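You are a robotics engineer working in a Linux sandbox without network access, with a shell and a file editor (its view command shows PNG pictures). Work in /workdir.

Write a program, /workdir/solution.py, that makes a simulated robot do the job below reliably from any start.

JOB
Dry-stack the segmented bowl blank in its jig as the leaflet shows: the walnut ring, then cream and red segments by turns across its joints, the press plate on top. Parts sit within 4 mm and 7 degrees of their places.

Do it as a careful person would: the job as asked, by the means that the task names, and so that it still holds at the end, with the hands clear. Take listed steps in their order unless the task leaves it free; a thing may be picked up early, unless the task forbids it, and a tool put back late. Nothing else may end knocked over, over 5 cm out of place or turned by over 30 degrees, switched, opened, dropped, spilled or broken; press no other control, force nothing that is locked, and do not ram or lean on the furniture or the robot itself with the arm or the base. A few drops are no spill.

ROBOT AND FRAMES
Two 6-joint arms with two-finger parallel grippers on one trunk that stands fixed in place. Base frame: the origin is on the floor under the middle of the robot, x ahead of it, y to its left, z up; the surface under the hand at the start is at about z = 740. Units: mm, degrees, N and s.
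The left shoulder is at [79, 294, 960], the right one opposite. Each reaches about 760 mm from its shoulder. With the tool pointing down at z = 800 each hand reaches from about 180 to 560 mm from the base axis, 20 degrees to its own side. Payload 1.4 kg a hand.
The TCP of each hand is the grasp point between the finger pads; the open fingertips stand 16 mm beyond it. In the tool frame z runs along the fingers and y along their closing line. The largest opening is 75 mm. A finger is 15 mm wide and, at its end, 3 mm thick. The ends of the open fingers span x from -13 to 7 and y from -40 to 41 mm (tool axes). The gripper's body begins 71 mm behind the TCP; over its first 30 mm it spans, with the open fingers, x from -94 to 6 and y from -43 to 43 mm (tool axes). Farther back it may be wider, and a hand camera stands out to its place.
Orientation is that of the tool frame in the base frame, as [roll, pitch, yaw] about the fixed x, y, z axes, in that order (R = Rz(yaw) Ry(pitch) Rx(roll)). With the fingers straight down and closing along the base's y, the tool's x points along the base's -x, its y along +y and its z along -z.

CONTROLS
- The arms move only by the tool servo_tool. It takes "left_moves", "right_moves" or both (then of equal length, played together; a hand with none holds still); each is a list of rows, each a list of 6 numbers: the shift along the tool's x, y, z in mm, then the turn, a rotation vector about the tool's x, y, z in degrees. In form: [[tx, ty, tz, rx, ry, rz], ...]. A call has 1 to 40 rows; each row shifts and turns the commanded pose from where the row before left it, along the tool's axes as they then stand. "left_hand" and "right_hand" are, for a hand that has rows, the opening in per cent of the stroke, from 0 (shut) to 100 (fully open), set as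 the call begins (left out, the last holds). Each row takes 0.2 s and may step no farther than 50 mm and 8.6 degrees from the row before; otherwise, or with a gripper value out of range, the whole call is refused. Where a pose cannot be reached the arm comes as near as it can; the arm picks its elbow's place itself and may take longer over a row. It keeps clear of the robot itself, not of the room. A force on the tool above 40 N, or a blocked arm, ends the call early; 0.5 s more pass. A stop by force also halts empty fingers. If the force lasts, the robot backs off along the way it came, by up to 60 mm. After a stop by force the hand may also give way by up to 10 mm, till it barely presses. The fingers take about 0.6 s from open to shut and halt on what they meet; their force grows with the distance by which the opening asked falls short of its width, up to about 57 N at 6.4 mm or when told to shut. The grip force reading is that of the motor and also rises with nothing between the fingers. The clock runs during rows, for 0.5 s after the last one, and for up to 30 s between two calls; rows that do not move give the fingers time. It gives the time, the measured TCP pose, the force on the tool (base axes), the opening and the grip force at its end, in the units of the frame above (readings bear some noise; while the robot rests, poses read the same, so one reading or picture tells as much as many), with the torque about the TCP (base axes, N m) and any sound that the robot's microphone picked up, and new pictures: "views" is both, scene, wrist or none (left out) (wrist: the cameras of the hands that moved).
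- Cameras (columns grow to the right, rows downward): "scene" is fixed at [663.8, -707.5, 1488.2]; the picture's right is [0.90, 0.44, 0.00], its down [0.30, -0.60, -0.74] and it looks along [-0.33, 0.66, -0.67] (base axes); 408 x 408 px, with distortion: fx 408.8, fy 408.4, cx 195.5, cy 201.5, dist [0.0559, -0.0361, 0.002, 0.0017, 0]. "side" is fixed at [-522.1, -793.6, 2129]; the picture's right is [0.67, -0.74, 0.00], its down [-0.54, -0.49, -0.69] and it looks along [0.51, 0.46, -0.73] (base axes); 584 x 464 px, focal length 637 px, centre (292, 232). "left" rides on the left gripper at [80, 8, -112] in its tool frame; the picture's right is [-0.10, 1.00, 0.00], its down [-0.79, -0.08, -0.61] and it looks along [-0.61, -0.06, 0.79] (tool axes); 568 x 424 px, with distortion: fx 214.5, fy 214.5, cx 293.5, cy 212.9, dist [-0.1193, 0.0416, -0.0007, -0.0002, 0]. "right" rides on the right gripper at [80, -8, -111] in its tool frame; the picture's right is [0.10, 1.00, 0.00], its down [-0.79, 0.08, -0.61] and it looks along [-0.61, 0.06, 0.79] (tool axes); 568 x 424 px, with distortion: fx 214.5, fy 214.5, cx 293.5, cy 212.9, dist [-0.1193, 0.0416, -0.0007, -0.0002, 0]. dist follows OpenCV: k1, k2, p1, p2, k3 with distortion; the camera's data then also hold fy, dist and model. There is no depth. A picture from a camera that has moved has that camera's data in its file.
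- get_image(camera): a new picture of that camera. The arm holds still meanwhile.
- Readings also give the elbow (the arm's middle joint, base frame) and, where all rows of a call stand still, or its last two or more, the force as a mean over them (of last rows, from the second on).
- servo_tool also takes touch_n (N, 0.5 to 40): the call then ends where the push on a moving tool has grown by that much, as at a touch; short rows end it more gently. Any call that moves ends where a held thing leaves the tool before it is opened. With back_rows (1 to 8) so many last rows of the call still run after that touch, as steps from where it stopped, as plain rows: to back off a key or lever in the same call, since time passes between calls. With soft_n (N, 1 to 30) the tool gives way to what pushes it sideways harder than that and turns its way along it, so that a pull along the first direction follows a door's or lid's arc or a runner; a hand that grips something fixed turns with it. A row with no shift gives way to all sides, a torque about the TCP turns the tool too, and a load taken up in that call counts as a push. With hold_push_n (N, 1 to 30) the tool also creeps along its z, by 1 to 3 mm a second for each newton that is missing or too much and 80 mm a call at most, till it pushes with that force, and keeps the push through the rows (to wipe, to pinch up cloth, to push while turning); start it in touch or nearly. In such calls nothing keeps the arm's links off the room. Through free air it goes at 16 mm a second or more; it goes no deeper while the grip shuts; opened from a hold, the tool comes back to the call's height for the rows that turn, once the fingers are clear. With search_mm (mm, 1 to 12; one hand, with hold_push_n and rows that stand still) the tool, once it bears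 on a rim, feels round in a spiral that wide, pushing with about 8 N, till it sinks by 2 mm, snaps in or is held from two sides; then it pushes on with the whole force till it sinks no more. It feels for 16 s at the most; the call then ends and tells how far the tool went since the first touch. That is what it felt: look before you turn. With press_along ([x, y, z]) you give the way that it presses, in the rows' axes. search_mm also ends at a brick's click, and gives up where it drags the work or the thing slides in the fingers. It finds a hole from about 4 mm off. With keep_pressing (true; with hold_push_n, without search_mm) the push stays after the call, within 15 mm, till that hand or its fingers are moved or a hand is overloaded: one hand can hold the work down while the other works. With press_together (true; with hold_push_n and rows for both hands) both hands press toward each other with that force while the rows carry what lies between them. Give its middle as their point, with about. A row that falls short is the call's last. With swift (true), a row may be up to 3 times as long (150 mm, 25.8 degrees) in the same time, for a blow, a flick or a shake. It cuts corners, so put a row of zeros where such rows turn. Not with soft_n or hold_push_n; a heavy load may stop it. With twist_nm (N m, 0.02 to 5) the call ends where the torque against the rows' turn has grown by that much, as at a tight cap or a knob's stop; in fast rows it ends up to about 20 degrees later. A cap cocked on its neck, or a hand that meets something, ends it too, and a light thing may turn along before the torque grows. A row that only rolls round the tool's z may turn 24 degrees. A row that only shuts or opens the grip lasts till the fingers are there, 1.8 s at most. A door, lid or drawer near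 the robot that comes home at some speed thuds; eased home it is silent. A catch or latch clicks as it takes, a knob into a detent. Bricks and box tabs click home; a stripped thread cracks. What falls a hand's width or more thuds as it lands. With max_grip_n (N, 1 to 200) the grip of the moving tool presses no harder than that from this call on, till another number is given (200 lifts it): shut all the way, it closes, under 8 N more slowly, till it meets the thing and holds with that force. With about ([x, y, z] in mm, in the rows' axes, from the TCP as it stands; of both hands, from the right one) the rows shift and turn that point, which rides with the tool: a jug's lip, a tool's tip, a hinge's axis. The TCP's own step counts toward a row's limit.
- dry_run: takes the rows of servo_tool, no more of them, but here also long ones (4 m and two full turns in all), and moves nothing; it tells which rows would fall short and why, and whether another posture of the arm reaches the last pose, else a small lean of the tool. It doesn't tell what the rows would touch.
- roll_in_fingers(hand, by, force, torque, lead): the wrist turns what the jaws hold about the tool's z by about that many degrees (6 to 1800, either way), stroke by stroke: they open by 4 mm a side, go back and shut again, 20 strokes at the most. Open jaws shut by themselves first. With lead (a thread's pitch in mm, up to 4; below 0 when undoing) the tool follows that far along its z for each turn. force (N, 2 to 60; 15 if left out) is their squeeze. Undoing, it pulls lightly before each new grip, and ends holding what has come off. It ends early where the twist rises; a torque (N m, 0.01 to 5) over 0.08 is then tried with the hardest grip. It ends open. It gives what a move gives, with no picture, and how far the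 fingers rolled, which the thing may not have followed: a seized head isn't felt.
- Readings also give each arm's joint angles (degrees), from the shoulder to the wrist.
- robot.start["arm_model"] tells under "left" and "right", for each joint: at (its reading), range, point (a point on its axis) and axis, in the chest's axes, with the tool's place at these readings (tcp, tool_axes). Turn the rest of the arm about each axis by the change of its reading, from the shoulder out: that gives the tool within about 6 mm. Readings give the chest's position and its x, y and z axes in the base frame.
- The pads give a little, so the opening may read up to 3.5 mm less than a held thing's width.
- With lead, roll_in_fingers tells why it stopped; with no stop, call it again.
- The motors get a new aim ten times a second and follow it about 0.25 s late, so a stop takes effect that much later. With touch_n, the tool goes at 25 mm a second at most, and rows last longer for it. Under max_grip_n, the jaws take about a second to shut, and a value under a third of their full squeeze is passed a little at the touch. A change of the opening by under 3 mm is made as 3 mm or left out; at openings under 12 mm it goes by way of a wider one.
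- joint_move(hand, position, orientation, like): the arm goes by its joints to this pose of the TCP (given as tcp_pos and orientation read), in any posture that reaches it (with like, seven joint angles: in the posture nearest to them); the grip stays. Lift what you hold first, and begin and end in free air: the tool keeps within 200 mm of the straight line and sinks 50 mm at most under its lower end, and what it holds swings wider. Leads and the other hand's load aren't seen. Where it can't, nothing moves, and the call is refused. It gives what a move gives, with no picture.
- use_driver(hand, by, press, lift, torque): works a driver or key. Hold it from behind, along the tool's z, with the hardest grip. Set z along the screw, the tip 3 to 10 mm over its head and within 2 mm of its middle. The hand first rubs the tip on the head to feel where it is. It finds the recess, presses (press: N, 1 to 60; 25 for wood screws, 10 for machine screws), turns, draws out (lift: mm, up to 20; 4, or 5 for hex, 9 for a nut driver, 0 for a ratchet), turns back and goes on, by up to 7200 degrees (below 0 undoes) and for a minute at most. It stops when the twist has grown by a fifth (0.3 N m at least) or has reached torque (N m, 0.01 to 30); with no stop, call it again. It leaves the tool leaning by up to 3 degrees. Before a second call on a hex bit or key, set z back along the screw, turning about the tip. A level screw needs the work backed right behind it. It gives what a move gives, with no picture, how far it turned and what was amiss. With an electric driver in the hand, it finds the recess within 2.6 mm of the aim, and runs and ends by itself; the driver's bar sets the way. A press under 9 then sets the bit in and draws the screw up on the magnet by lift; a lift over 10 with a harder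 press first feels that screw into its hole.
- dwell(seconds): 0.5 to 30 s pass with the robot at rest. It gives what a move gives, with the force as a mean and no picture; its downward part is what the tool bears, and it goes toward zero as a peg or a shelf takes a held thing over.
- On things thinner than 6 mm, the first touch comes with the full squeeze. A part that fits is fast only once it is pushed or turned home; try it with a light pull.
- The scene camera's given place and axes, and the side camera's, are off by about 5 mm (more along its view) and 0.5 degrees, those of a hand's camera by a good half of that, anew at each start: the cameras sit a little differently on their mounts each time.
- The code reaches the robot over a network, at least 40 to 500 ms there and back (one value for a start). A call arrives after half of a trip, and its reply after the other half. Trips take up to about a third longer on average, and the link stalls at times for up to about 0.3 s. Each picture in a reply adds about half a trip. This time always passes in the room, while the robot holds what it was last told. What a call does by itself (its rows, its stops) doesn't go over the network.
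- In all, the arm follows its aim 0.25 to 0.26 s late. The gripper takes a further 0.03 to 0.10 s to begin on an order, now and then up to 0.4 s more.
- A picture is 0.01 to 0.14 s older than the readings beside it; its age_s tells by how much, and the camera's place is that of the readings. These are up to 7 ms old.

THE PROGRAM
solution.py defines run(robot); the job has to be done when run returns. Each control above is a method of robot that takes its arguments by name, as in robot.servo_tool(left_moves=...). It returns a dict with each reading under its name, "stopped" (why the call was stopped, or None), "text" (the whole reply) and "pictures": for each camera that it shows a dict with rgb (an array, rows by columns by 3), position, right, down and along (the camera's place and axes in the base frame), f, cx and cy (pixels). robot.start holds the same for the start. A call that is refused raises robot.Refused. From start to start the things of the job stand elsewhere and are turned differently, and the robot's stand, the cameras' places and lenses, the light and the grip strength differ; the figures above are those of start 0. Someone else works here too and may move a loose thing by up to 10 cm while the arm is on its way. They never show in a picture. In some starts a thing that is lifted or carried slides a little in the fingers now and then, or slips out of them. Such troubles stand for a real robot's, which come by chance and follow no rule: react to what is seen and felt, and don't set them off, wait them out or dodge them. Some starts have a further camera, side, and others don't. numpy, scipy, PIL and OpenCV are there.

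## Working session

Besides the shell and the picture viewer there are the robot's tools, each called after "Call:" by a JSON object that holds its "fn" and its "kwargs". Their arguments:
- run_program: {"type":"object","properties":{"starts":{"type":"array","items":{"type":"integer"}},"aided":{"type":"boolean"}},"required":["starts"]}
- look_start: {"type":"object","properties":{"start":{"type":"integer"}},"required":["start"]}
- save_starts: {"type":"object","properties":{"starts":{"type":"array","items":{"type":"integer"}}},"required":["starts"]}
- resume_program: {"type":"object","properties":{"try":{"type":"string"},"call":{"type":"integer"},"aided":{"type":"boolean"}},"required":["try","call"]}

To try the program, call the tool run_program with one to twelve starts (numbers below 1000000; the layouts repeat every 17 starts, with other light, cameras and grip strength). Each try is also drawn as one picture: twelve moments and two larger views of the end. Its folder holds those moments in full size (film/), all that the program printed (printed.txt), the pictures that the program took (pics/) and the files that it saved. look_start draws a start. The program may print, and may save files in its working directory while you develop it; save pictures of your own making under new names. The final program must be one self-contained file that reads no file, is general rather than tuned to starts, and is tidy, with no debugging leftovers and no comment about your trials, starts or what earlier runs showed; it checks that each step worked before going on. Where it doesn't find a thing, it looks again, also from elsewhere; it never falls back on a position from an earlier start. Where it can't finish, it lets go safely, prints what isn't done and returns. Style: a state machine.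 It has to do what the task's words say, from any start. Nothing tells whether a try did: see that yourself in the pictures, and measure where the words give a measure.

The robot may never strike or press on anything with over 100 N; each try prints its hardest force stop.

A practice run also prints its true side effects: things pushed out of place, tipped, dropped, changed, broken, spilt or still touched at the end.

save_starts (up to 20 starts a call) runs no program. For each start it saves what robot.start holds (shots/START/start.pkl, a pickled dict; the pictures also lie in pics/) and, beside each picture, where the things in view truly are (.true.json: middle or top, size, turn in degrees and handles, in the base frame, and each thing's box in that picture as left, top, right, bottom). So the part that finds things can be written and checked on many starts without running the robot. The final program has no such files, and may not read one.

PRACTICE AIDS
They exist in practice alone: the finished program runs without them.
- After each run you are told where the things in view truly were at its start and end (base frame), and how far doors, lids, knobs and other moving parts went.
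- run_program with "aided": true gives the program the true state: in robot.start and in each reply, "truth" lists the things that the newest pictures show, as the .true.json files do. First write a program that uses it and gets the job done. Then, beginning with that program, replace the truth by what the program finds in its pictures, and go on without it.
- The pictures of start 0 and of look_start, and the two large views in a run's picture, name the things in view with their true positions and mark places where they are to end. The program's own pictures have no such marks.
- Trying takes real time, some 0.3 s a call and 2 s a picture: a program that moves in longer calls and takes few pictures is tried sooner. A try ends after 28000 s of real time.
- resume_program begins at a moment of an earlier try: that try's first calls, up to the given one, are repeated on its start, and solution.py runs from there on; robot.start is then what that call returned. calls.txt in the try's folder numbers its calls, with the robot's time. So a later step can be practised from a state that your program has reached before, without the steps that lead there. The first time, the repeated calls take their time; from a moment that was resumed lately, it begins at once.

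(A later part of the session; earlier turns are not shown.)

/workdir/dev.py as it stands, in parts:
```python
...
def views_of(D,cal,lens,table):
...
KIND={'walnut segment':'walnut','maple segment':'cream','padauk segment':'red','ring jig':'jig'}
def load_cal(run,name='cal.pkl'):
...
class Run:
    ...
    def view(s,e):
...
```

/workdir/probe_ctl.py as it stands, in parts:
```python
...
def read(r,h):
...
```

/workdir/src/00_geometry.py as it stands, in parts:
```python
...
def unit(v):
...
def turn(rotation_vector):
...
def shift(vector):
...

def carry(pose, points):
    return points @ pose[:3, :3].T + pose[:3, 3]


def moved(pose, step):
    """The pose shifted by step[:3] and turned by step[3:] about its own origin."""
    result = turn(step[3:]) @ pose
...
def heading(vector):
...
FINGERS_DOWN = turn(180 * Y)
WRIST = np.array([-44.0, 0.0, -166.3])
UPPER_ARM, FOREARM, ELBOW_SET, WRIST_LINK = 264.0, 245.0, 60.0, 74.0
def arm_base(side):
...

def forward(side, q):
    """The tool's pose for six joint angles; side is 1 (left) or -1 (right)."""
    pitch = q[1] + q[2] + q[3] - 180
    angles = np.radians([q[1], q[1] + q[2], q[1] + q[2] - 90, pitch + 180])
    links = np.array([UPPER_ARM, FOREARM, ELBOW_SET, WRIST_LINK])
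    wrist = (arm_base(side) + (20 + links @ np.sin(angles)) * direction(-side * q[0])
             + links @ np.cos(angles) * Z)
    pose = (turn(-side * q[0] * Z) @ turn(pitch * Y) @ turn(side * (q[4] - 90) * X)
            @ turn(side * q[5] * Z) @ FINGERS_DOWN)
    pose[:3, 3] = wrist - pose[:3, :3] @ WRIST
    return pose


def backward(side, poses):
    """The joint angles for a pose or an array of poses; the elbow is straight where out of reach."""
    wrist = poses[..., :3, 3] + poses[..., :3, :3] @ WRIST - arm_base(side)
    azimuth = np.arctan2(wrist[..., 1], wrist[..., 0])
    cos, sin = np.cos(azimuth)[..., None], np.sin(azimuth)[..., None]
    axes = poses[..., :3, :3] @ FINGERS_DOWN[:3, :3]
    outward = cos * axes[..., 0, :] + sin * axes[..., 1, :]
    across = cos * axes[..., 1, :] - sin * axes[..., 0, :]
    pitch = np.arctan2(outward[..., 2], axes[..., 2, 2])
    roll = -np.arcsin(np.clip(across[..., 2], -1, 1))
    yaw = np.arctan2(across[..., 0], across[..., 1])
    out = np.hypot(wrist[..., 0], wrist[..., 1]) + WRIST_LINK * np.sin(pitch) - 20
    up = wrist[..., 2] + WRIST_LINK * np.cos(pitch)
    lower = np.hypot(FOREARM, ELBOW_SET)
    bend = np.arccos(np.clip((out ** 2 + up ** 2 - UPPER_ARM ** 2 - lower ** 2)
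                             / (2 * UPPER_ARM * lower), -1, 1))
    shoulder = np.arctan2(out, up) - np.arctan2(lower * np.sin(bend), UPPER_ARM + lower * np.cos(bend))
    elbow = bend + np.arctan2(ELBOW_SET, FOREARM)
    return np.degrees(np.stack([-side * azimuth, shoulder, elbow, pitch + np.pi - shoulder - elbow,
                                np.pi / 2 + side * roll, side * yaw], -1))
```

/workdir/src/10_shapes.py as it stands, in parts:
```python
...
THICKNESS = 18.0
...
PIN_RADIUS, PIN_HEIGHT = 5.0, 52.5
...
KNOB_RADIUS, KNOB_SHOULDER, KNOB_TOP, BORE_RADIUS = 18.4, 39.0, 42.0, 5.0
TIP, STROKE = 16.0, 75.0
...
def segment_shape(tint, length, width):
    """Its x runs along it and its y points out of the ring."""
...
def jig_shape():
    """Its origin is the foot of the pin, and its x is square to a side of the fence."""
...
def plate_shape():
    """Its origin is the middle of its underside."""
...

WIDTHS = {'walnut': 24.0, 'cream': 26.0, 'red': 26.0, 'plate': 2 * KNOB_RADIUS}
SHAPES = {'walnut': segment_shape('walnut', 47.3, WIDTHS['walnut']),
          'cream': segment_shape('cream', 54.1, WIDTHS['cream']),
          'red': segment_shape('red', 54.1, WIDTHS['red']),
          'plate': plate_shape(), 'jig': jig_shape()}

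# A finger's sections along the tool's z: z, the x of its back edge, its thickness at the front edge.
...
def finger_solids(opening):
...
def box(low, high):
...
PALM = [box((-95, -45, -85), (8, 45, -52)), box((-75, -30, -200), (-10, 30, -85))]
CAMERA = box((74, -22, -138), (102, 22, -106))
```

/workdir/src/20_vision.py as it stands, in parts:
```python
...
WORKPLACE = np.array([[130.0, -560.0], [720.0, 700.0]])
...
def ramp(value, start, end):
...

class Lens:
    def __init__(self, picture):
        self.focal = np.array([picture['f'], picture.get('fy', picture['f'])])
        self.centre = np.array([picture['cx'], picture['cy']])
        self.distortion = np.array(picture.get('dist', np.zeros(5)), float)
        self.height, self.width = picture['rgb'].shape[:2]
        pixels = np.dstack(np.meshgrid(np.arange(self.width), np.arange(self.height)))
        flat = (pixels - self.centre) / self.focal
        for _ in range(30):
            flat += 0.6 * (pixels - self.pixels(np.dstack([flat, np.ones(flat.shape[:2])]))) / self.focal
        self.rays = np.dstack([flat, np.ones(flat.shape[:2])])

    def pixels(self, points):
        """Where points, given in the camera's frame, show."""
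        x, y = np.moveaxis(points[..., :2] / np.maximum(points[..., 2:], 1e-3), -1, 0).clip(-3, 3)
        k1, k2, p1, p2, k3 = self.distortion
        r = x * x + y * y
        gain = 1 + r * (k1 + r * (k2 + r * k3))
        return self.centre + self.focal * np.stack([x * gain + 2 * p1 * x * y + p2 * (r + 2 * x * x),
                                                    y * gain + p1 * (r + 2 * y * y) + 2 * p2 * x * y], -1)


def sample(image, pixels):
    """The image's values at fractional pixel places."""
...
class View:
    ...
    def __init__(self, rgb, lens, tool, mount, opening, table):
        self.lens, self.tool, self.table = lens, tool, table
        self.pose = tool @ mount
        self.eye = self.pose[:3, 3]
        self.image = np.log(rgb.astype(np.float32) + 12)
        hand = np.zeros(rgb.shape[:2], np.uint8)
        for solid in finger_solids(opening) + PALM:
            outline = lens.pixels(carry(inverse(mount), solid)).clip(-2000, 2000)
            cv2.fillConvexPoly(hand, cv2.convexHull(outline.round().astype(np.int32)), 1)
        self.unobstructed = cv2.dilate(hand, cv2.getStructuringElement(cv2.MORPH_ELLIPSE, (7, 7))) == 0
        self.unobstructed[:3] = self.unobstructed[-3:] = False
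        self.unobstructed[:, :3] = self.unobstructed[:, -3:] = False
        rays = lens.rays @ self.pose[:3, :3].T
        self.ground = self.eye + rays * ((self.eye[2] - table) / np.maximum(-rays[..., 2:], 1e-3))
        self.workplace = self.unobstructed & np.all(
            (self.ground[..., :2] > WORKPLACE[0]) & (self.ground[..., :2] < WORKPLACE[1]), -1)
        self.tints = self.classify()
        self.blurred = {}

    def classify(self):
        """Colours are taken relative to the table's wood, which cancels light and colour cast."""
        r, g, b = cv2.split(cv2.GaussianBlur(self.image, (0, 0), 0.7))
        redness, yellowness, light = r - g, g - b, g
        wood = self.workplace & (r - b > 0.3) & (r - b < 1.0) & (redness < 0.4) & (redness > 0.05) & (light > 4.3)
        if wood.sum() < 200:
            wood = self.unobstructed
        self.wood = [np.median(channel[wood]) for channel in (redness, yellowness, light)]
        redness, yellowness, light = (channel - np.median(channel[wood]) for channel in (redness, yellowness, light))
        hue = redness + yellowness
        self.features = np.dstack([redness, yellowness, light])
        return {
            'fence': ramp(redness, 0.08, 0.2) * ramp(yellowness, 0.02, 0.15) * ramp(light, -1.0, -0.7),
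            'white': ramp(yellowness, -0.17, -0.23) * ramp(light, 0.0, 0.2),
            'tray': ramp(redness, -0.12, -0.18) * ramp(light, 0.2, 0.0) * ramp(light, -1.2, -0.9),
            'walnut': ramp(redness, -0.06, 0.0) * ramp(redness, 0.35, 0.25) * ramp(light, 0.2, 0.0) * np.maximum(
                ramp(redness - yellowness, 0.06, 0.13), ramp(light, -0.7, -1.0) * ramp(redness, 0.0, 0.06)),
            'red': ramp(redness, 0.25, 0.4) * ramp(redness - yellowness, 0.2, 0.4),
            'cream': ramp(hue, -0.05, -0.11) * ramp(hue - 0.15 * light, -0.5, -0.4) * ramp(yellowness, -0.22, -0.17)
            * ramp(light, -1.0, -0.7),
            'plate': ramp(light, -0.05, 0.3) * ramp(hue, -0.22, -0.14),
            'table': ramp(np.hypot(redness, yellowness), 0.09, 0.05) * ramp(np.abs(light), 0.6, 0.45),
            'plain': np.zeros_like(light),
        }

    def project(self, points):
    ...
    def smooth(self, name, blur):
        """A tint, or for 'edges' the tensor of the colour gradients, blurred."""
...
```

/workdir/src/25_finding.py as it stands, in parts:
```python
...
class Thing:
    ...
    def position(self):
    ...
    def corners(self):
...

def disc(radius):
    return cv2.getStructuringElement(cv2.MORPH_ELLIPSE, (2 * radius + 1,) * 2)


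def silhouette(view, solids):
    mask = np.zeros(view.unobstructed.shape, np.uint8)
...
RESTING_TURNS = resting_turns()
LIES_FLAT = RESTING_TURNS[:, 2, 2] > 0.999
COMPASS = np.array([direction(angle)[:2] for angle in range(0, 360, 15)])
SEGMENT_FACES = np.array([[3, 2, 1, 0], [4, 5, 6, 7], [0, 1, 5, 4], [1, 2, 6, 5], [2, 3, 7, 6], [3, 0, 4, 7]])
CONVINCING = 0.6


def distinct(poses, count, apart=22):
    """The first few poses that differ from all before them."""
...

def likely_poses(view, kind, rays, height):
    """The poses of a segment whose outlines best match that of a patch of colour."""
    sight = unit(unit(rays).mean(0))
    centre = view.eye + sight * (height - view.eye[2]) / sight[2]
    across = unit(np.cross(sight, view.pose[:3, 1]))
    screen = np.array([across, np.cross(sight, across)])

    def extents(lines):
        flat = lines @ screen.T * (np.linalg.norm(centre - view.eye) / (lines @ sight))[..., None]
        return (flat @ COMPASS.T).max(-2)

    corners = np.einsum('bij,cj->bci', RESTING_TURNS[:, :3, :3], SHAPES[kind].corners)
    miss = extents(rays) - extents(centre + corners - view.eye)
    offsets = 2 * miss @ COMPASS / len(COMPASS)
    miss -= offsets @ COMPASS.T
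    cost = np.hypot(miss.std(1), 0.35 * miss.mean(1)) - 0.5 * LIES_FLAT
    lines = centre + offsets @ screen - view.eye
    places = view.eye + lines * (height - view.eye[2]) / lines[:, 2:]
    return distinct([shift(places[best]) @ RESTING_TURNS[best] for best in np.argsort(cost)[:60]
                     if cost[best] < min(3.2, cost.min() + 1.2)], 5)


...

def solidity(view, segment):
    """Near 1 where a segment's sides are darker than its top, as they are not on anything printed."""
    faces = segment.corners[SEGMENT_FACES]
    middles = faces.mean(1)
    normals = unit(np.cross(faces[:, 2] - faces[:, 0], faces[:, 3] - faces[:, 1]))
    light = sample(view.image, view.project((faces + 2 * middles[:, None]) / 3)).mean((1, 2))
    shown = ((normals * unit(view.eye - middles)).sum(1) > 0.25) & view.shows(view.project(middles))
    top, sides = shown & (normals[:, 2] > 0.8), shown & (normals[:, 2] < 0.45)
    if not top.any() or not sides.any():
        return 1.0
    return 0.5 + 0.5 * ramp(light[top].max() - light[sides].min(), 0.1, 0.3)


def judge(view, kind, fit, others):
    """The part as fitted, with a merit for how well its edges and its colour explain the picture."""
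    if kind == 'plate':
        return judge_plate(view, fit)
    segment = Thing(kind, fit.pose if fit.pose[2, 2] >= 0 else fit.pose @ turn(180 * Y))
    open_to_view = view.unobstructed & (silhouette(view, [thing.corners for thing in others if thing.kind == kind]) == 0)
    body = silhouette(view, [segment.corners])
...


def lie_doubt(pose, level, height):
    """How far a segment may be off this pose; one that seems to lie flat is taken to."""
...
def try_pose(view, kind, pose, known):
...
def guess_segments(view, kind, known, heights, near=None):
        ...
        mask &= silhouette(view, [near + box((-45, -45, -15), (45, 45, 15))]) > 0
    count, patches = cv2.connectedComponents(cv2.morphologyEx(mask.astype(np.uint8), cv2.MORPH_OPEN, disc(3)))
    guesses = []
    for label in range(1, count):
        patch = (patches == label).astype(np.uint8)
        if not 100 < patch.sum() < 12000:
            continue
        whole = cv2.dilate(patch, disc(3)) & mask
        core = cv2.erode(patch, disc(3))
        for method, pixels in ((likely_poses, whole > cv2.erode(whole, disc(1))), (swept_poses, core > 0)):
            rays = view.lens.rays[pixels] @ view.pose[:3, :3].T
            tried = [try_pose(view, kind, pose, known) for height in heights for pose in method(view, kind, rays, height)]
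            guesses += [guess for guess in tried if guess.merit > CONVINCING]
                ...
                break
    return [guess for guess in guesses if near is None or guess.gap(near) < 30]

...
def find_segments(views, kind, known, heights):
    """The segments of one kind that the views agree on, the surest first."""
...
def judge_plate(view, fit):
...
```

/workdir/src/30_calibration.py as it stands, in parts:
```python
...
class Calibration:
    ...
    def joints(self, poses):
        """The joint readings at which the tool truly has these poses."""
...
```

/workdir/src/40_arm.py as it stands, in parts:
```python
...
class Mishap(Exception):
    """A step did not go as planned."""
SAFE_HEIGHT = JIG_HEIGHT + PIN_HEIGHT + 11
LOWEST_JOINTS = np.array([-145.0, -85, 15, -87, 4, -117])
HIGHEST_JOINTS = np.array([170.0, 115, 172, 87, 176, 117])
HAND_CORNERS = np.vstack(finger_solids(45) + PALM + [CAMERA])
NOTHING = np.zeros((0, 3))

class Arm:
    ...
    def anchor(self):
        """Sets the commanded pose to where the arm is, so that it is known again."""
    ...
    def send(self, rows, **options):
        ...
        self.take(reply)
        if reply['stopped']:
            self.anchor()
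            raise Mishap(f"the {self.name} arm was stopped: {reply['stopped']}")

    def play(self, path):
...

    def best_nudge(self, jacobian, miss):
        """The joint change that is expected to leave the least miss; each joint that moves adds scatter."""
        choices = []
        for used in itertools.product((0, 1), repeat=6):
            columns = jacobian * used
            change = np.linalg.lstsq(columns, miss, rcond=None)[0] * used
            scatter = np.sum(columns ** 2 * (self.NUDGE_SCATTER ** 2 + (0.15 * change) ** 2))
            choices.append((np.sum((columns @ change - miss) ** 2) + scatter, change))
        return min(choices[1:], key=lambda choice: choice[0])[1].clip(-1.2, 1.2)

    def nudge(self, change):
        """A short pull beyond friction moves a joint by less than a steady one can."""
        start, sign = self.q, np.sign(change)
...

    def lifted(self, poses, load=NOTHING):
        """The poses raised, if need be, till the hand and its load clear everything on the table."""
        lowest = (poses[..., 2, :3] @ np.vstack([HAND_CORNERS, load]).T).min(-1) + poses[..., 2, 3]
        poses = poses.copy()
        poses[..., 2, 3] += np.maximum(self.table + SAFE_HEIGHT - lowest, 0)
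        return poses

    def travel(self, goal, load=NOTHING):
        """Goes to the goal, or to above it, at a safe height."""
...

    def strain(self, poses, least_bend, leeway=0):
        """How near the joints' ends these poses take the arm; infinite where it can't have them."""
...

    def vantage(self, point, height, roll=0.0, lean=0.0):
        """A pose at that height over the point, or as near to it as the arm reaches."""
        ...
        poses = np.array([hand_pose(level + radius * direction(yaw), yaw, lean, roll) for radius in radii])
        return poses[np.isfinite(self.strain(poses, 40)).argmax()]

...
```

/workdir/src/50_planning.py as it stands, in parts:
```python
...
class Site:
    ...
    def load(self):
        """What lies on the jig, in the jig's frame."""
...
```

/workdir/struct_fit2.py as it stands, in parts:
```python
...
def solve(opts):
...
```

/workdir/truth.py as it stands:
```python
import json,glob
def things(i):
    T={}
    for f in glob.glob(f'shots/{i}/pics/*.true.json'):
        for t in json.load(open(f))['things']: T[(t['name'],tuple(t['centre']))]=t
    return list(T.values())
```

View /workdir/v/a.png

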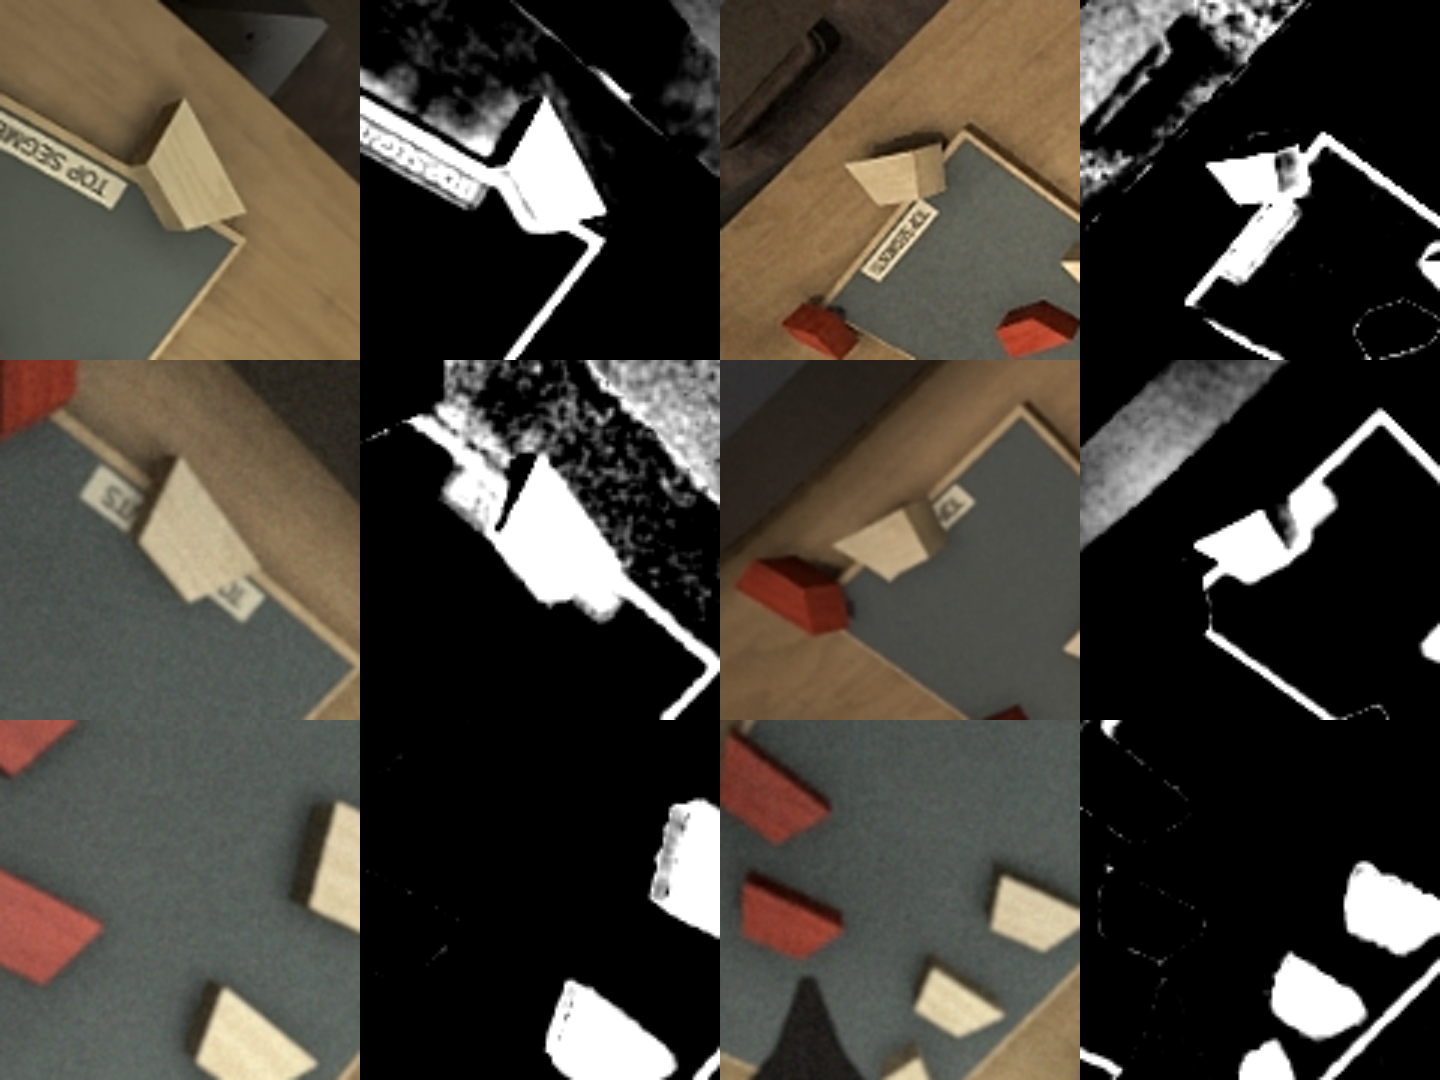

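```bash
cd /workdir && python - <<'E'
import re
p='src/20_vision.py'; s=open(p).read()
s=s.replace("""        self.wood = [np.median(channel[wood]) for channel in (redness, yellowness, light)]
""","")
s=s.replace("""        self.features = np.dstack([redness, yellowness, light])
""","""        print_strokes = cv2.morphologyEx(light, cv2.MORPH_BLACKHAT, disc(4))
""")
s=s.replace("""            * ramp(light, -1.0, -0.7),
            'plate'""","""            * ramp(light, -1.0, -0.7) * ramp(print_strokes, 0.2, 0.1),
            'plate'""")
s=s.replace("cv2.getStructuringElement(cv2.MORPH_ELLIPSE, (7, 7))","disc(3)")
s=s.replace("""class Lens:""","""def disc(radius):
    return cv2.getStructuringElement(cv2.MORPH_ELLIPSE, (2 * radius + 1,) * 2)


class Lens:""")
open(p,'w').write(s)
p='src/25_finding.py'; s=open(p).read()
s=s.replace("""def disc(radius):
    return cv2.getStructuringElement(cv2.MORPH_ELLIPSE, (2 * radius + 1,) * 2)


""","")
a=s.index('def likely_poses'); b=s.index('def solidity')
s=s[:a]+'''def patches(mask):
    """The separate patches of a mask that are large enough to be of a segment."""
    count, labels, stats, _ = cv2.connectedComponentsWithStats(
        cv2.morphologyEx(mask.astype(np.uint8), cv2.MORPH_OPEN, disc(3)), connectivity=4)
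    return [(labels == label).astype(np.uint8) for label in range(1, count)
            if 100 < stats[label, cv2.CC_STAT_AREA] < 20000]


def matching_poses(view, patch, corners, height):
    """The resting poses in which the outline of these corners best matches that of the patch."""
    rays = view.rays[patch > cv2.erode(patch, disc(1))]
    sight = unit(unit(rays).mean(0))
    centre = view.eye + sight * (height - view.eye[2]) / sight[2]
    across = unit(np.cross(sight, view.pose[:3, 1]))
    screen = np.array([across, np.cross(sight, across)])

    def extents(lines):
        flat = lines @ screen.T * (np.linalg.norm(centre - view.eye) / (lines @ sight))[..., None]
        return (flat @ COMPASS.T).max(-2)

    miss = extents(rays) - extents(centre + corners - view.eye)
    offsets = 2 * miss @ COMPASS / len(COMPASS)
    miss -= offsets @ COMPASS.T
    cost = np.hypot(miss.std(1), 0.35 * miss.mean(1)) - 0.5 * LIES_FLAT
    lines = centre + offsets @ screen - view.eye
    places = view.eye + lines * (height - view.eye[2]) / lines[:, 2:]
    return distinct([shift(places[best]) @ RESTING_TURNS[best] for best in np.argsort(cost)[:60]
                     if cost[best] < min(3.2, cost.min() + 1.2)], 5)


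def resting_corners(kind):
    return np.einsum('bij,cj->bci', RESTING_TURNS[:, :3, :3], SHAPES[kind].corners)


def poses_by_outline(view, kind, patch, height):
    return matching_poses(view, patch, resting_corners(kind), height)


def poses_by_top(view, kind, patch, height):
    """Takes each plain region of the patch for a segment's upper face."""
    faces = resting_corners(kind)[:, SEGMENT_FACES]
    normals = unit(np.cross(faces[:, :, 2] - faces[:, :, 0], faces[:, :, 3] - faces[:, :, 1]))
    tops = faces[np.arange(len(faces)), normals[..., 2].argmax(1)]
    plain = view.smooth('edges', 0.8) @ [1, 0, 1] < 0.4
    return [pose for region in patches(patch & plain)
            for pose in matching_poses(view, cv2.dilate(region, disc(2)), tops, height)]


def poses_by_sweep(view, kind, patch, height):
    """The poses of a flat segment, anywhere on the patch, whose top best matches the picture's edges."""
    rays = view.rays[cv2.erode(patch, disc(3)) > 0]
    places = view.eye + rays * (height + THICKNESS / 2 - view.eye[2]) / rays[:, 2:]
    centres = np.unique((places / 3).round(), axis=0) * [3, 3, 0] + height * Z
    if not 0 < len(centres) < 700:
        return []
    shape, turns = SHAPES[kind], RESTING_TURNS[LIES_FLAT]
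    upper = shape.points[:, 2] > THICKNESS / 2 - 0.1
    points, tangents = (np.einsum('bij,pj->bpi', turns[:, :3, :3], v[upper]) for v in (shape.points, shape.tangents))
    middle = centres.mean(0) + points
    x, y = np.moveaxis(unit(view.project(middle + tangents) - view.project(middle)), -1, 0)
    tensor = sample(view.smooth('edges', 1.6), view.project(centres[:, None, None] + points))
    score = np.einsum('cbpk,bpk->cb', tensor, np.dstack([y * y - 0.25, -x * y, x * x - 0.25]))
    ranking = zip(*np.unravel_index(np.argsort(-score, axis=None)[:80], score.shape))
    return distinct([shift(centres[c]) @ turns[b] for c, b in ranking], 4)


'''+s[b:]
a=s.index("    count, patches = cv2.connectedComponents("); b=s.index("    return [guess for guess in guesses if near is None")
s=s[:a]+'''    guesses = []
    for patch in patches(mask):
        patch = cv2.dilate(patch, disc(3)) & mask
        for method, height in itertools.product((poses_by_outline, poses_by_top, poses_by_sweep), heights):
            if cv2.erode(patch, disc(3)).sum() > 20:
                tried = [try_pose(view, kind, pose, known) for pose in method(view, kind, patch, height)]
                guesses += [guess for guess in tried if guess.merit > CONVINCING]
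                explained = silhouette(view, [guess.corners for guess in tried if guess.merit > SURE])
                patch = patch & (cv2.dilate(explained, disc(2)) == 0)
'''+s[b:]
s=s.replace("CONVINCING = 0.6\n","CONVINCING, SURE = 0.6, 0.8\n")
open(p,'w').write(s)
p='src/20_vision.py'; s=open(p).read()
s=s.replace("""        rays = lens.rays @ self.pose[:3, :3].T
        self.ground = self.eye + rays * ((self.eye[2] - table) / np.maximum(-rays[..., 2:], 1e-3))
        self.workplace = self.unobstructed & np.all(
            (self.ground[..., :2] > WORKPLACE[0]) & (self.ground[..., :2] < WORKPLACE[1]), -1)
""","""        self.rays = (lens.rays @ self.pose[:3, :3].T).astype(np.float32)
        ground = self.eye[:2] + self.rays[..., :2] * ((self.eye[2] - table) / np.maximum(-self.rays[..., 2:], 1e-3))
        self.workplace = self.unobstructed & np.all((ground > WORKPLACE[0]) & (ground < WORKPLACE[1]), -1)
""")
open(p,'w').write(s)
E
grep -n "view.ground\|\.ground\b" src/2*.py | head; export OMP_NUM_THREADS=1; (python find0.py 1 4 7 9 > /tmp/a.txt & python find0.py 10 11 13 14 > /tmp/b.txt; wait); cat /tmp/a.txt /tmp/b.txt | grep -v '^ *$'
```

```text
1: walnut 8 (5s) m>0.91 cream 4 (6s) m>0.83 red 4 (3s) m>0.98
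     red m0.99 [ 471. -264.  757.] [ 43. -82.  -1.] yaw28 tilt1/0
 [-0.39 -0.04 -1.75  0.02  0.75] [0.94 0.9  1.01 0.71 0.6 ]
4: walnut 8 (5s) m>0.90 cream 4 (5s) m>0.70 red 4 (4s) m>0.92
     red m1.00 [ 441. -233.  758.] [ 29. -60.  -0.] yaw49 tilt0/0
 [ 0.02  1.19 -0.34  0.32  0.56] [1.74 0.91 1.06 0.47 0.35]
7: walnut 8 (6s) m>0.83 cream 4 (6s) m>0.88 red 4 (3s) m>0.90
     red m0.99 [ 497. -254.  748.] [-14. -90. -10.] yaw-147 tilt0/0
 [-0.54  0.79 -1.95 -0.39  0.65] [1.52 0.9  0.69 1.37 0.37]
9: walnut 8 (5s) m>0.86
     walnut m1.00 [228. 450. 750.] [-2.  2. -8.] yaw0 tilt0/0
     walnut m0.91 [190. 366. 747.] [ -3.  -2. -11.] yaw1 tilt0/0
 cream 4 (5s) m>0.79 red 4 (4s) m>0.90
     red m0.97 [ 448. -188.  756.] [ 79. -33.  -2.] yaw-46 tilt1/0
     red m0.90 [ 183. -209.  747.] [ -1. -11.  -9.] yaw-0 tilt22/22
 [-0.5   0.24 -1.38  0.41  0.82] [1.   1.53 1.12 0.92 0.62]
10: walnut 8 (5s) m>0.88 cream 4 (5s) m>0.76 red 4 (4s) m>0.90
     red m0.98 [ 539. -369.  755.] [98. 43.  6.] yaw-176 tilt1/0
 [ 0.89 -0.35 -0.76 -0.11  0.75] [1.48 1.21 1.2  0.4  0.58]
11: walnut 8 (7s) m>0.89
     walnut m0.89 [336. 597. 753.] [ 4.  4. -3.] yaw-1 tilt27/28
 cream 4 (4s) m>0.71 red 4 (2s) m>0.93
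     red m1.00 [ 511. -138.  754.] [49. 60. -4.] yaw36 tilt0/0
 [ 0.31  0.2  -1.79 -0.54  0.55] [2.26 1.68 0.85 0.56 0.43]
13: walnut 8 (9s) m>0.91 cream 4 (8s) m>0.68
     cream m0.80 [ 582. -210.  759.] [-5. -4.  1.] yaw-1 tilt2/0
 red 4 (4s) m>0.88
     red m0.88 [ 583. -343.  756.] [114. -64.  -2.] yaw126 tilt0/0
 [ 0.35 -1.31 -1.28 -0.6   1.12] [2.12 1.4  1.67 0.92 0.53]
14: walnut 8 (5s) m>0.89 cream 4 (6s) m>0.70 red 4 (3s) m>0.90
     red m0.98 [ 517. -235.  757.] [56. 39. -1.] yaw-92 tilt1/0
     red m0.90 [ 283. -352.  754.] [-6. -1. -1.] yaw0 tilt20/20
 [-0.37 -0.46 -0.44 -0.81  0.73] [1.91 1.02 0.33 0.46 0.46]
```

```bash
cd /workdir && python - <<'E'
p='src/25_finding.py'; s=open(p).read()
a=s.index('def solidity'); b=s.index('def lie_doubt')
s=s[:a]+'''def face_normals(faces):
    return unit(np.cross(faces[..., 2, :] - faces[..., 0, :], faces[..., 3, :] - faces[..., 1, :]))


def judge(view, kind, fit, others):
    """The part as fitted, with a merit for how well its edges and its colour explain the picture."""
    if kind == 'plate':
        return judge_plate(view, fit)
    segment = Thing(kind, fit.pose if fit.pose[2, 2] >= 0 else fit.pose @ turn(180 * Y))
    faces = segment.corners[SEGMENT_FACES]
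    top, body = (silhouette(view, [part]) for part in (faces[face_normals(faces)[:, 2].argmax()], segment.corners))
    in_front = [thing.corners for thing in others if thing.kind == kind or thing.position[2] > segment.position[2] + 9]
    open_to_view = view.unobstructed & (silhouette(view, in_front) == 0)
    inside = (3 * cv2.erode(top, disc(1)) + cv2.erode(body, disc(1))) * open_to_view
    around = (cv2.dilate(body, disc(4)) > cv2.dilate(body, disc(1))) & open_to_view
    if inside.sum() > 40 and around.any():
        tint = view.tints[kind]
        colour = ramp(np.average(tint, weights=inside), 0.2, 0.92) - 0.3 * tint[around].mean()
        segment.merit = fit.support * colour - 0.07 * ramp(segment.tilt, 4, 10)
    return segment


'''+s[b:]
s=s.replace("""    normals = unit(np.cross(faces[:, :, 2] - faces[:, :, 0], faces[:, :, 3] - faces[:, :, 1]))
    tops = faces[np.arange(len(faces)), normals[..., 2].argmax(1)]
""","""    tops = faces[np.arange(len(faces)), face_normals(faces)[..., 2].argmax(1)]
""")
fn=s[s.index('def face_normals'):s.index('def judge(')]
s=s.replace(fn,'').replace('def resting_corners',fn+'def resting_corners')
open(p,'w').write(s)
E
cat > cream1.py <<'E'
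from dev import *
import dev
dev.CONVINCING=0.4
for st in sys.argv[1:]:
    if st.isdigit():
        D,cal,lens,table=load_cal(f'008_start{st}'); n={'left':0,'right':0}; V=[]; TT={}
        for h,r,v in views_of(D,cal,lens,table):
            n[h]+=1
            for t in r['truth']: TT[tuple(t['centre'])]=t
            if 5<n[h]<=9: V.append(v)
    else:
        R=Run(st); E=[e for e in R.views if e['state']=='survey'][:10]; V=[R.view(e) for e in E]; table=740; TT={tuple(t['centre']):t for e in E for t in e['truth']}
    F=find_segments(V,'cream',[],[table+17]); out=st
    for f in F:
        t=min([t for t in TT.values() if KIND[t['name']]=='cream'],key=lambda t:np.linalg.norm(t['centre']-f.position)); e=f.position-t['centre']; ey=(heading(f.pose[:3,0])-t['yaw'])%360-180
        out+=f' {f.merit:.2f}'+('' if np.linalg.norm(e)<8 and abs(ey)<6 and abs(f.tilt-t['tilt'])<6 else f'<{f.position.round()} t{f.tilt:.0f}>')
    print(out)
E
export OMP_NUM_THREADS=1; (python cream1.py 1 4 7 9 011_start0 > /tmp/a.txt & python cream1.py 10 11 13 14 011_start12 > /tmp/b.txt; wait); cat /tmp/a.txt /tmp/b.txt
```

```text
1 0.98 0.96 0.94 0.89 0.55<[209. 302. 749.] t88> 0.48<[138. 161. 758.] t0> 0.48<[398. 324. 744.] t0> 0.47<[339. 387. 745.] t0> 0.43<[268. 393. 742.] t0>
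4 0.93 0.90 0.86 0.84 0.49<[334. 391. 728.] t1> 0.47<[278. 302. 751.] t37> 0.46<[334. -90. 746.] t37> 0.45<[333. 300. 756.] t0> 0.43<[611. 220. 763.] t0> 0.42<[334. 395. 752.] t25> 0.42<[629. 207. 756.] t35>
7 0.91 0.91 0.91 0.89 0.59<[283. 474. 745.] t78> 0.52<[282. 437. 749.] t78> 0.51<[282. 370. 759.] t87> 0.50<[298. -81. 756.] t76> 0.50<[ 299. -124.  737.] t79> 0.46<[421. 372. 759.] t86> 0.41<[689. 312. 756.] t36> 0.41<[349. 352. 761.] t0>
9 0.96 0.94 0.91 0.83<[ 198. -112.  767.] t26> 0.58<[189. 365. 747.] t0> 0.57<[401. 398. 735.] t0> 0.57<[ 197. -101.  749.] t0> 0.53<[334. 399. 742.] t0> 0.51<[291. 360. 751.] t23> 0.50<[645. 427. 760.] t37> 0.49<[610. 435. 757.] t35> 0.46<[399. 398. 760.] t83> 0.43<[569. 386. 758.] t0> 0.42<[581. 288. 760.] t35> 0.41<[620. 382. 752.] t34>
011_start0 0.92 0.91 0.88 0.83 0.60<[329. 390. 722.] t1> 0.56<[373. 381. 725.] t1> 0.56<[293. 374. 752.] t75> 0.52<[372. 387. 743.] t20> 0.47<[400. 288. 726.] t34> 0.46<[ 405. -220.  739.] t38> 0.44<[394. 301. 759.] t90> 0.43<[450. 293. 737.] t1> 0.41<[330. 395. 746.] t31>
10 0.96 0.92 0.91 0.88 0.48<[404. 334. 753.] t0> 0.48<[351. 295. 753.] t0> 0.42<[314. 408. 755.] t86>
11 0.89 0.82 0.78 0.78 0.50<[554. 467. 756.] t23> 0.46<[327. -73. 729.] t26> 0.43<[388. 345. 758.] t88> 0.43<[676. 362. 763.] t0> 0.40<[528. 451. 756.] t0>
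13 0.89 0.88 0.87 0.77 0.62<[325. 340. 758.] t89> 0.48<[378. 374. 746.] t19> 0.46<[433. 329. 725.] t35> 0.46<[377. 370. 763.] t87> 0.45<[442. 419. 736.] t1> 0.43<[377. 440. 755.] t86> 0.43<[439. 418. 755.] t82>
14 0.93 0.92 0.90 0.83 0.49<[304. 364. 754.] t25> 0.47<[408. 342. 726.] t32> 0.44<[314. 294. 749.] t0> 0.42<[397. 445. 762.] t89> 0.40<[360. 229. 756.] t0>
011_start12 0.98 0.97 0.88 0.85 0.53<[235. 399. 759.] t86> 0.49<[345. 316. 744.] t0> 0.49<[ 231. -191.  740.] t27> 0.46<[218. 330. 751.] t15> 0.45<[598. 159. 753.] t34> 0.43<[644. 270. 756.] t23> 0.43<[581. 268. 762.] t31> 0.42<[562. 271. 751.] t0> 0.42<[282. 319. 748.] t41> 0.41<[414. 344. 759.] t93>
```

```bash
cd /workdir && python - <<'E'
p='src/25_finding.py'; s=open(p).read()
s=s.replace("""        segment.merit = fit.support * colour - 0.07 * ramp(segment.tilt, 4, 10)
""","""        sunk = view.table - segment.corners[:, 2].min()
        segment.merit = fit.support * colour - 0.07 * ramp(segment.tilt, 4, 10) - 0.3 * ramp(sunk, 6, 14)
""")
open(p,'w').write(s)

p='src/00_geometry.py'; s=open(p).read()
a=s.index('def forward('); b=s.index('def backward(')
s=s[:a]+'''def about(axis, angles):
    """The rotation matrices for an array of angles about one axis."""
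    cross, angles = np.cross(np.eye(3), axis), np.radians(angles)[..., None, None]
    return np.eye(3) + np.sin(angles) * cross + (1 - np.cos(angles)) * (cross @ cross)


def forward(side, joints):
    """The tool's pose for six joint angles, or for an array of such; side is 1 (left) or -1 (right)."""
    q = np.moveaxis(joints, -1, 0)
    angles = np.radians(np.stack([q[1], q[1] + q[2], q[1] + q[2] - 90, q[1] + q[2] + q[3]], -1))
    links = np.array([UPPER_ARM, FOREARM, ELBOW_SET, WRIST_LINK])
    swivel = about(Z, -side * q[0])
    axes = (swivel @ about(Y, q[1] + q[2] + q[3] - 180) @ about(X, side * (q[4] - 90))
            @ about(Z, side * q[5]) @ FINGERS_DOWN[:3, :3])
    out, up = 20 + np.sin(angles) @ links, np.cos(angles) @ links
    poses = np.tile(np.eye(4), q[0].shape + (1, 1))
    poses[..., :3, :3] = axes
    poses[..., :3, 3] = arm_base(side) + out[..., None] * swivel[..., 0] + up[..., None] * Z - axes @ WRIST
    return poses


'''+s[b:]
s=s.replace('''def carry(pose, points):
    return points @ pose[:3, :3].T + pose[:3, 3]
''','''def carry(pose, points):
    """Points given in a pose's frame, in the outer frame; for an array of poses, once for each."""
    if pose.ndim > 2:
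        return points @ np.swapaxes(pose[..., :3, :3], -1, -2) + pose[..., None, :3, 3]
    return points @ pose[:3, :3].T + pose[:3, 3]
''')
open(p,'w').write(s)

p='src/10_shapes.py'; s=open(p).read()
s=s.replace('''WIDTHS = {'walnut': 24.0, 'cream': 26.0, 'red': 26.0, 'plate': 2 * KNOB_RADIUS}
SHAPES = {'walnut': segment_shape('walnut', 47.3, WIDTHS['walnut']),
          'cream': segment_shape('cream', 54.1, WIDTHS['cream']),
          'red': segment_shape('red', 54.1, WIDTHS['red']),
          'plate': plate_shape(), 'jig': jig_shape()}
''','''LENGTHS = {'walnut': 47.3, 'cream': 54.1, 'red': 54.1}
WIDTHS = {'walnut': 24.0, 'cream': 26.0, 'red': 26.0, 'plate': 2 * KNOB_RADIUS, 'jig': 2 * PIN_RADIUS}
SHAPES = {kind: segment_shape(kind, length, WIDTHS[kind]) for kind, length in LENGTHS.items()}
SHAPES.update(plate=plate_shape(), jig=jig_shape())
''')
s+='''
BEAM_CORNER, COLUMN_RADIUS, COLUMN_FOOT = np.array([152.0, 429.0, 853.0]), 52.0, 915.0


def hand_corners(opening):
    return np.unique(np.vstack(finger_solids(opening) + PALM + [CAMERA]), axis=0)


def body_distance(points):
    """How far the points are from the robot's beam and from the columns of its arms."""
    points = np.stack([points[..., 0], np.abs(points[..., 1]), points[..., 2]], -1)
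    beam = np.linalg.norm(np.maximum(points - BEAM_CORNER, 0), axis=-1)
    column = np.linalg.norm((points - arm_base(1))[..., :2], axis=-1) - COLUMN_RADIUS
    return np.minimum(beam, np.maximum(column, COLUMN_FOOT - points[..., 2]))
'''
open(p,'w').write(s)
E
cat > body4.py <<'E'
from dev import *
o=pickle.load(open('runs/013_start12/dry.pkl','rb'))
T=np.array([(P[r-1]+P[r])/2 for t,s,P,r,why in o if r and r>8 and 'body' in why])
p=carry(T,hand_corners(75)); d=body_distance(p); k=d.argmin(1); pts=p[np.arange(len(p)),k]; col=pts[:,2]>880; d=d.min(1)
for m in(~col,col): print(m.sum(),np.percentile(d[m],[1,10,50,90,95,99,100]).round(1))
q=np.array([30,20,100,50,80,10.]); print(np.abs(backward(1,forward(1,q))-q).max(), np.abs(backward(-1,forward(-1,np.array([q,q+3])))-[q,q+3]).max())
import timeit; print(timeit.timeit(lambda:forward(1,q),number=1000))
E
python body4.py
```

```text
840 [ 0.   6.5 10.3 16.6 19.3 23.7 31.3]
98 [-19.1 -11.3   0.9  11.6  15.5  26.6  31.2]
1.4210854715202004e-14 2.842170943040401e-14
0.12694841099983023
```

```bash
cd /workdir && python - <<'E'
p='src/10_shapes.py'; s=open(p).read()
s=s.replace("""    return np.unique(np.vstack(finger_solids(opening) + PALM + [CAMERA]), axis=0)
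""","""    slides = box((-91, -opening / 2 - 22, -62), (4, opening / 2 + 22, -50))
    return np.unique(np.vstack([*finger_solids(opening), *PALM, CAMERA, slides]), axis=0)
""")
s=s.replace("52.0, 915.0","55.0, 912.0")
open(p,'w').write(s)
E
python body4.py
```

```text
828 [ 0.   6.5 10.1 13.3 14.6 21.6 31.3]
110 [-21.9 -14.   -1.4  10.9  13.9  21.5  23.5]
1.4210854715202004e-14 2.842170943040401e-14
0.12542867999945884
```

```bash
cd /workdir && python - <<'E'
p='src/40_arm.py'; s=open(p).read()
s=s.replace("""HAND_CORNERS = np.vstack(finger_solids(45) + PALM + [CAMERA])
""","""BODY_MARGIN = 15.0
HAND_CORNERS = hand_corners(45)
""")
s=s.replace("""        if reply['stopped']:
            self.anchor()
            raise Mishap(f"the {self.name} arm was stopped: {reply['stopped']}")
""","""        if reply['stopped'] or 'out of reach' in reply['text']:
            self.anchor()
            raise Mishap(f"the {self.name} arm was stopped: {reply['stopped'] or 'out of reach'}")
""")
a=s.index("    def best_nudge"); b=s.index("    def nudge(")
s=s[:a]+'''    def best_nudge(self, jacobian, miss):
        """The joint change that is expected to leave the least miss; each joint that moves adds scatter."""
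        choices = []
        for used in list(itertools.product((0, 1), repeat=6))[1:]:
            columns = jacobian * used
            change = np.linalg.solve(columns.T @ columns + 0.5 * np.eye(6), columns.T @ miss)
            change /= max(1, np.abs(change).max() / 1.2)
            scatter = np.sum(columns ** 2 * (self.NUDGE_SCATTER ** 2 + (0.15 * change) ** 2))
            choices.append((np.sum((columns @ change - miss) ** 2) + scatter, change))
        return min(choices, key=lambda choice: choice[0])[1]

'''+s[b:]
a=s.index("    def lifted"); b=s.index("    def travel")
s=s[:a]+'''    def lifted(self, poses, load=NOTHING):
        """The poses raised, if need be, till the hand and its load clear everything on the table."""
        points = carry(poses, np.vstack([HAND_CORNERS, load]))
        poses = poses.copy()
        poses[..., 2, 3] += np.maximum(self.table + SAFE_HEIGHT - points[..., 2].min(-1), 0)
        return poses

'''+s[b:]
a=s.index("    def strain"); b=s.index("    def vantage")
s=s[:a]+'''    def strain(self, poses, opening, least_bend, leeway=0):
        """How near these poses take the arm to its joints' ends and to the robot; infinite where too near."""
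        q = self.calibration.joints(poses)
        room = np.minimum(q - LOWEST_JOINTS, HIGHEST_JOINTS - q) - 4 + leeway
        room[:, 2] = np.minimum(room[:, 2], q[:, 2] - least_bend + 2 * leeway)
        room = np.c_[room, np.full(len(q), 99.0)]
        close = (room.min(1) > 0) & (poses[:, 0, 3] < 380)
        corners = carry(forward(self.side, q[close]), hand_corners(opening))
        room[close, 6] = body_distance(corners).min(1) - BODY_MARGIN + leeway
        strain = ramp(room, np.array([8, 8, 25, 8, 8, 8, 15]), 0) ** 2 @ [1, 1, 2, 1, 1, 1, 4]
        return np.where(room.min(1) > 0, strain, np.inf)

'''+s[b:]
s=s.replace("np.isfinite(self.strain(poses, 40)).argmax()","np.isfinite(self.strain(poses, STROKE, 40, leeway=-4)).argmax()")
s=s.replace("self.strain(poses, STROKE, 40, leeway=-4)","self.strain(poses, STROKE, 32, leeway=-4)")
open(p,'w').write(s)
E
cat plan0.py
```

```text
from dev import *
from truth import things
class R: 
    start=pickle.load(open('shots/0/start.pkl','rb'))
arms=[Arm(R,'left'),Arm(R,'right')]
class Gr:
    table=740
    def distance(s,p): return p[...,2]-740
def worst(xy,yaw):
    S=Site(arms); S.ground=Gr(); S.jig=Thing('jig',shift([*xy,765.5])@turn(yaw*Z)); out=[]
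    for ring in (['walnut'],['cream','red']):
        new=[Thing(k,S.jig.pose@p) for k in ring for p in STEPS[k]]; S.parts+=new
        for p in new:
            g=GR[p.kind]; e=S.effort(p.pose,g,S.others(p))+g.costs; out.append(e.min(1))
    return np.array(out)
GR={k:Grips.of(Thing(k,np.eye(4))) for k in STEPS}
if __name__=='__main__':
  for i in range(17):
    J=[t for t in things(i) if t['name']=='ring jig'][0]; t0=time.time(); o=worst(J['centre'][:2],J['yaw'])
    print(i,J['centre'][:2],'low',o[:8].min(1).round(1),'up',o[8:].min(1).round(1),'right',np.isfinite(o[8:,1]).sum(),'left',np.isfinite(o[:8,0]).sum(),round(time.time()-t0,1))
```

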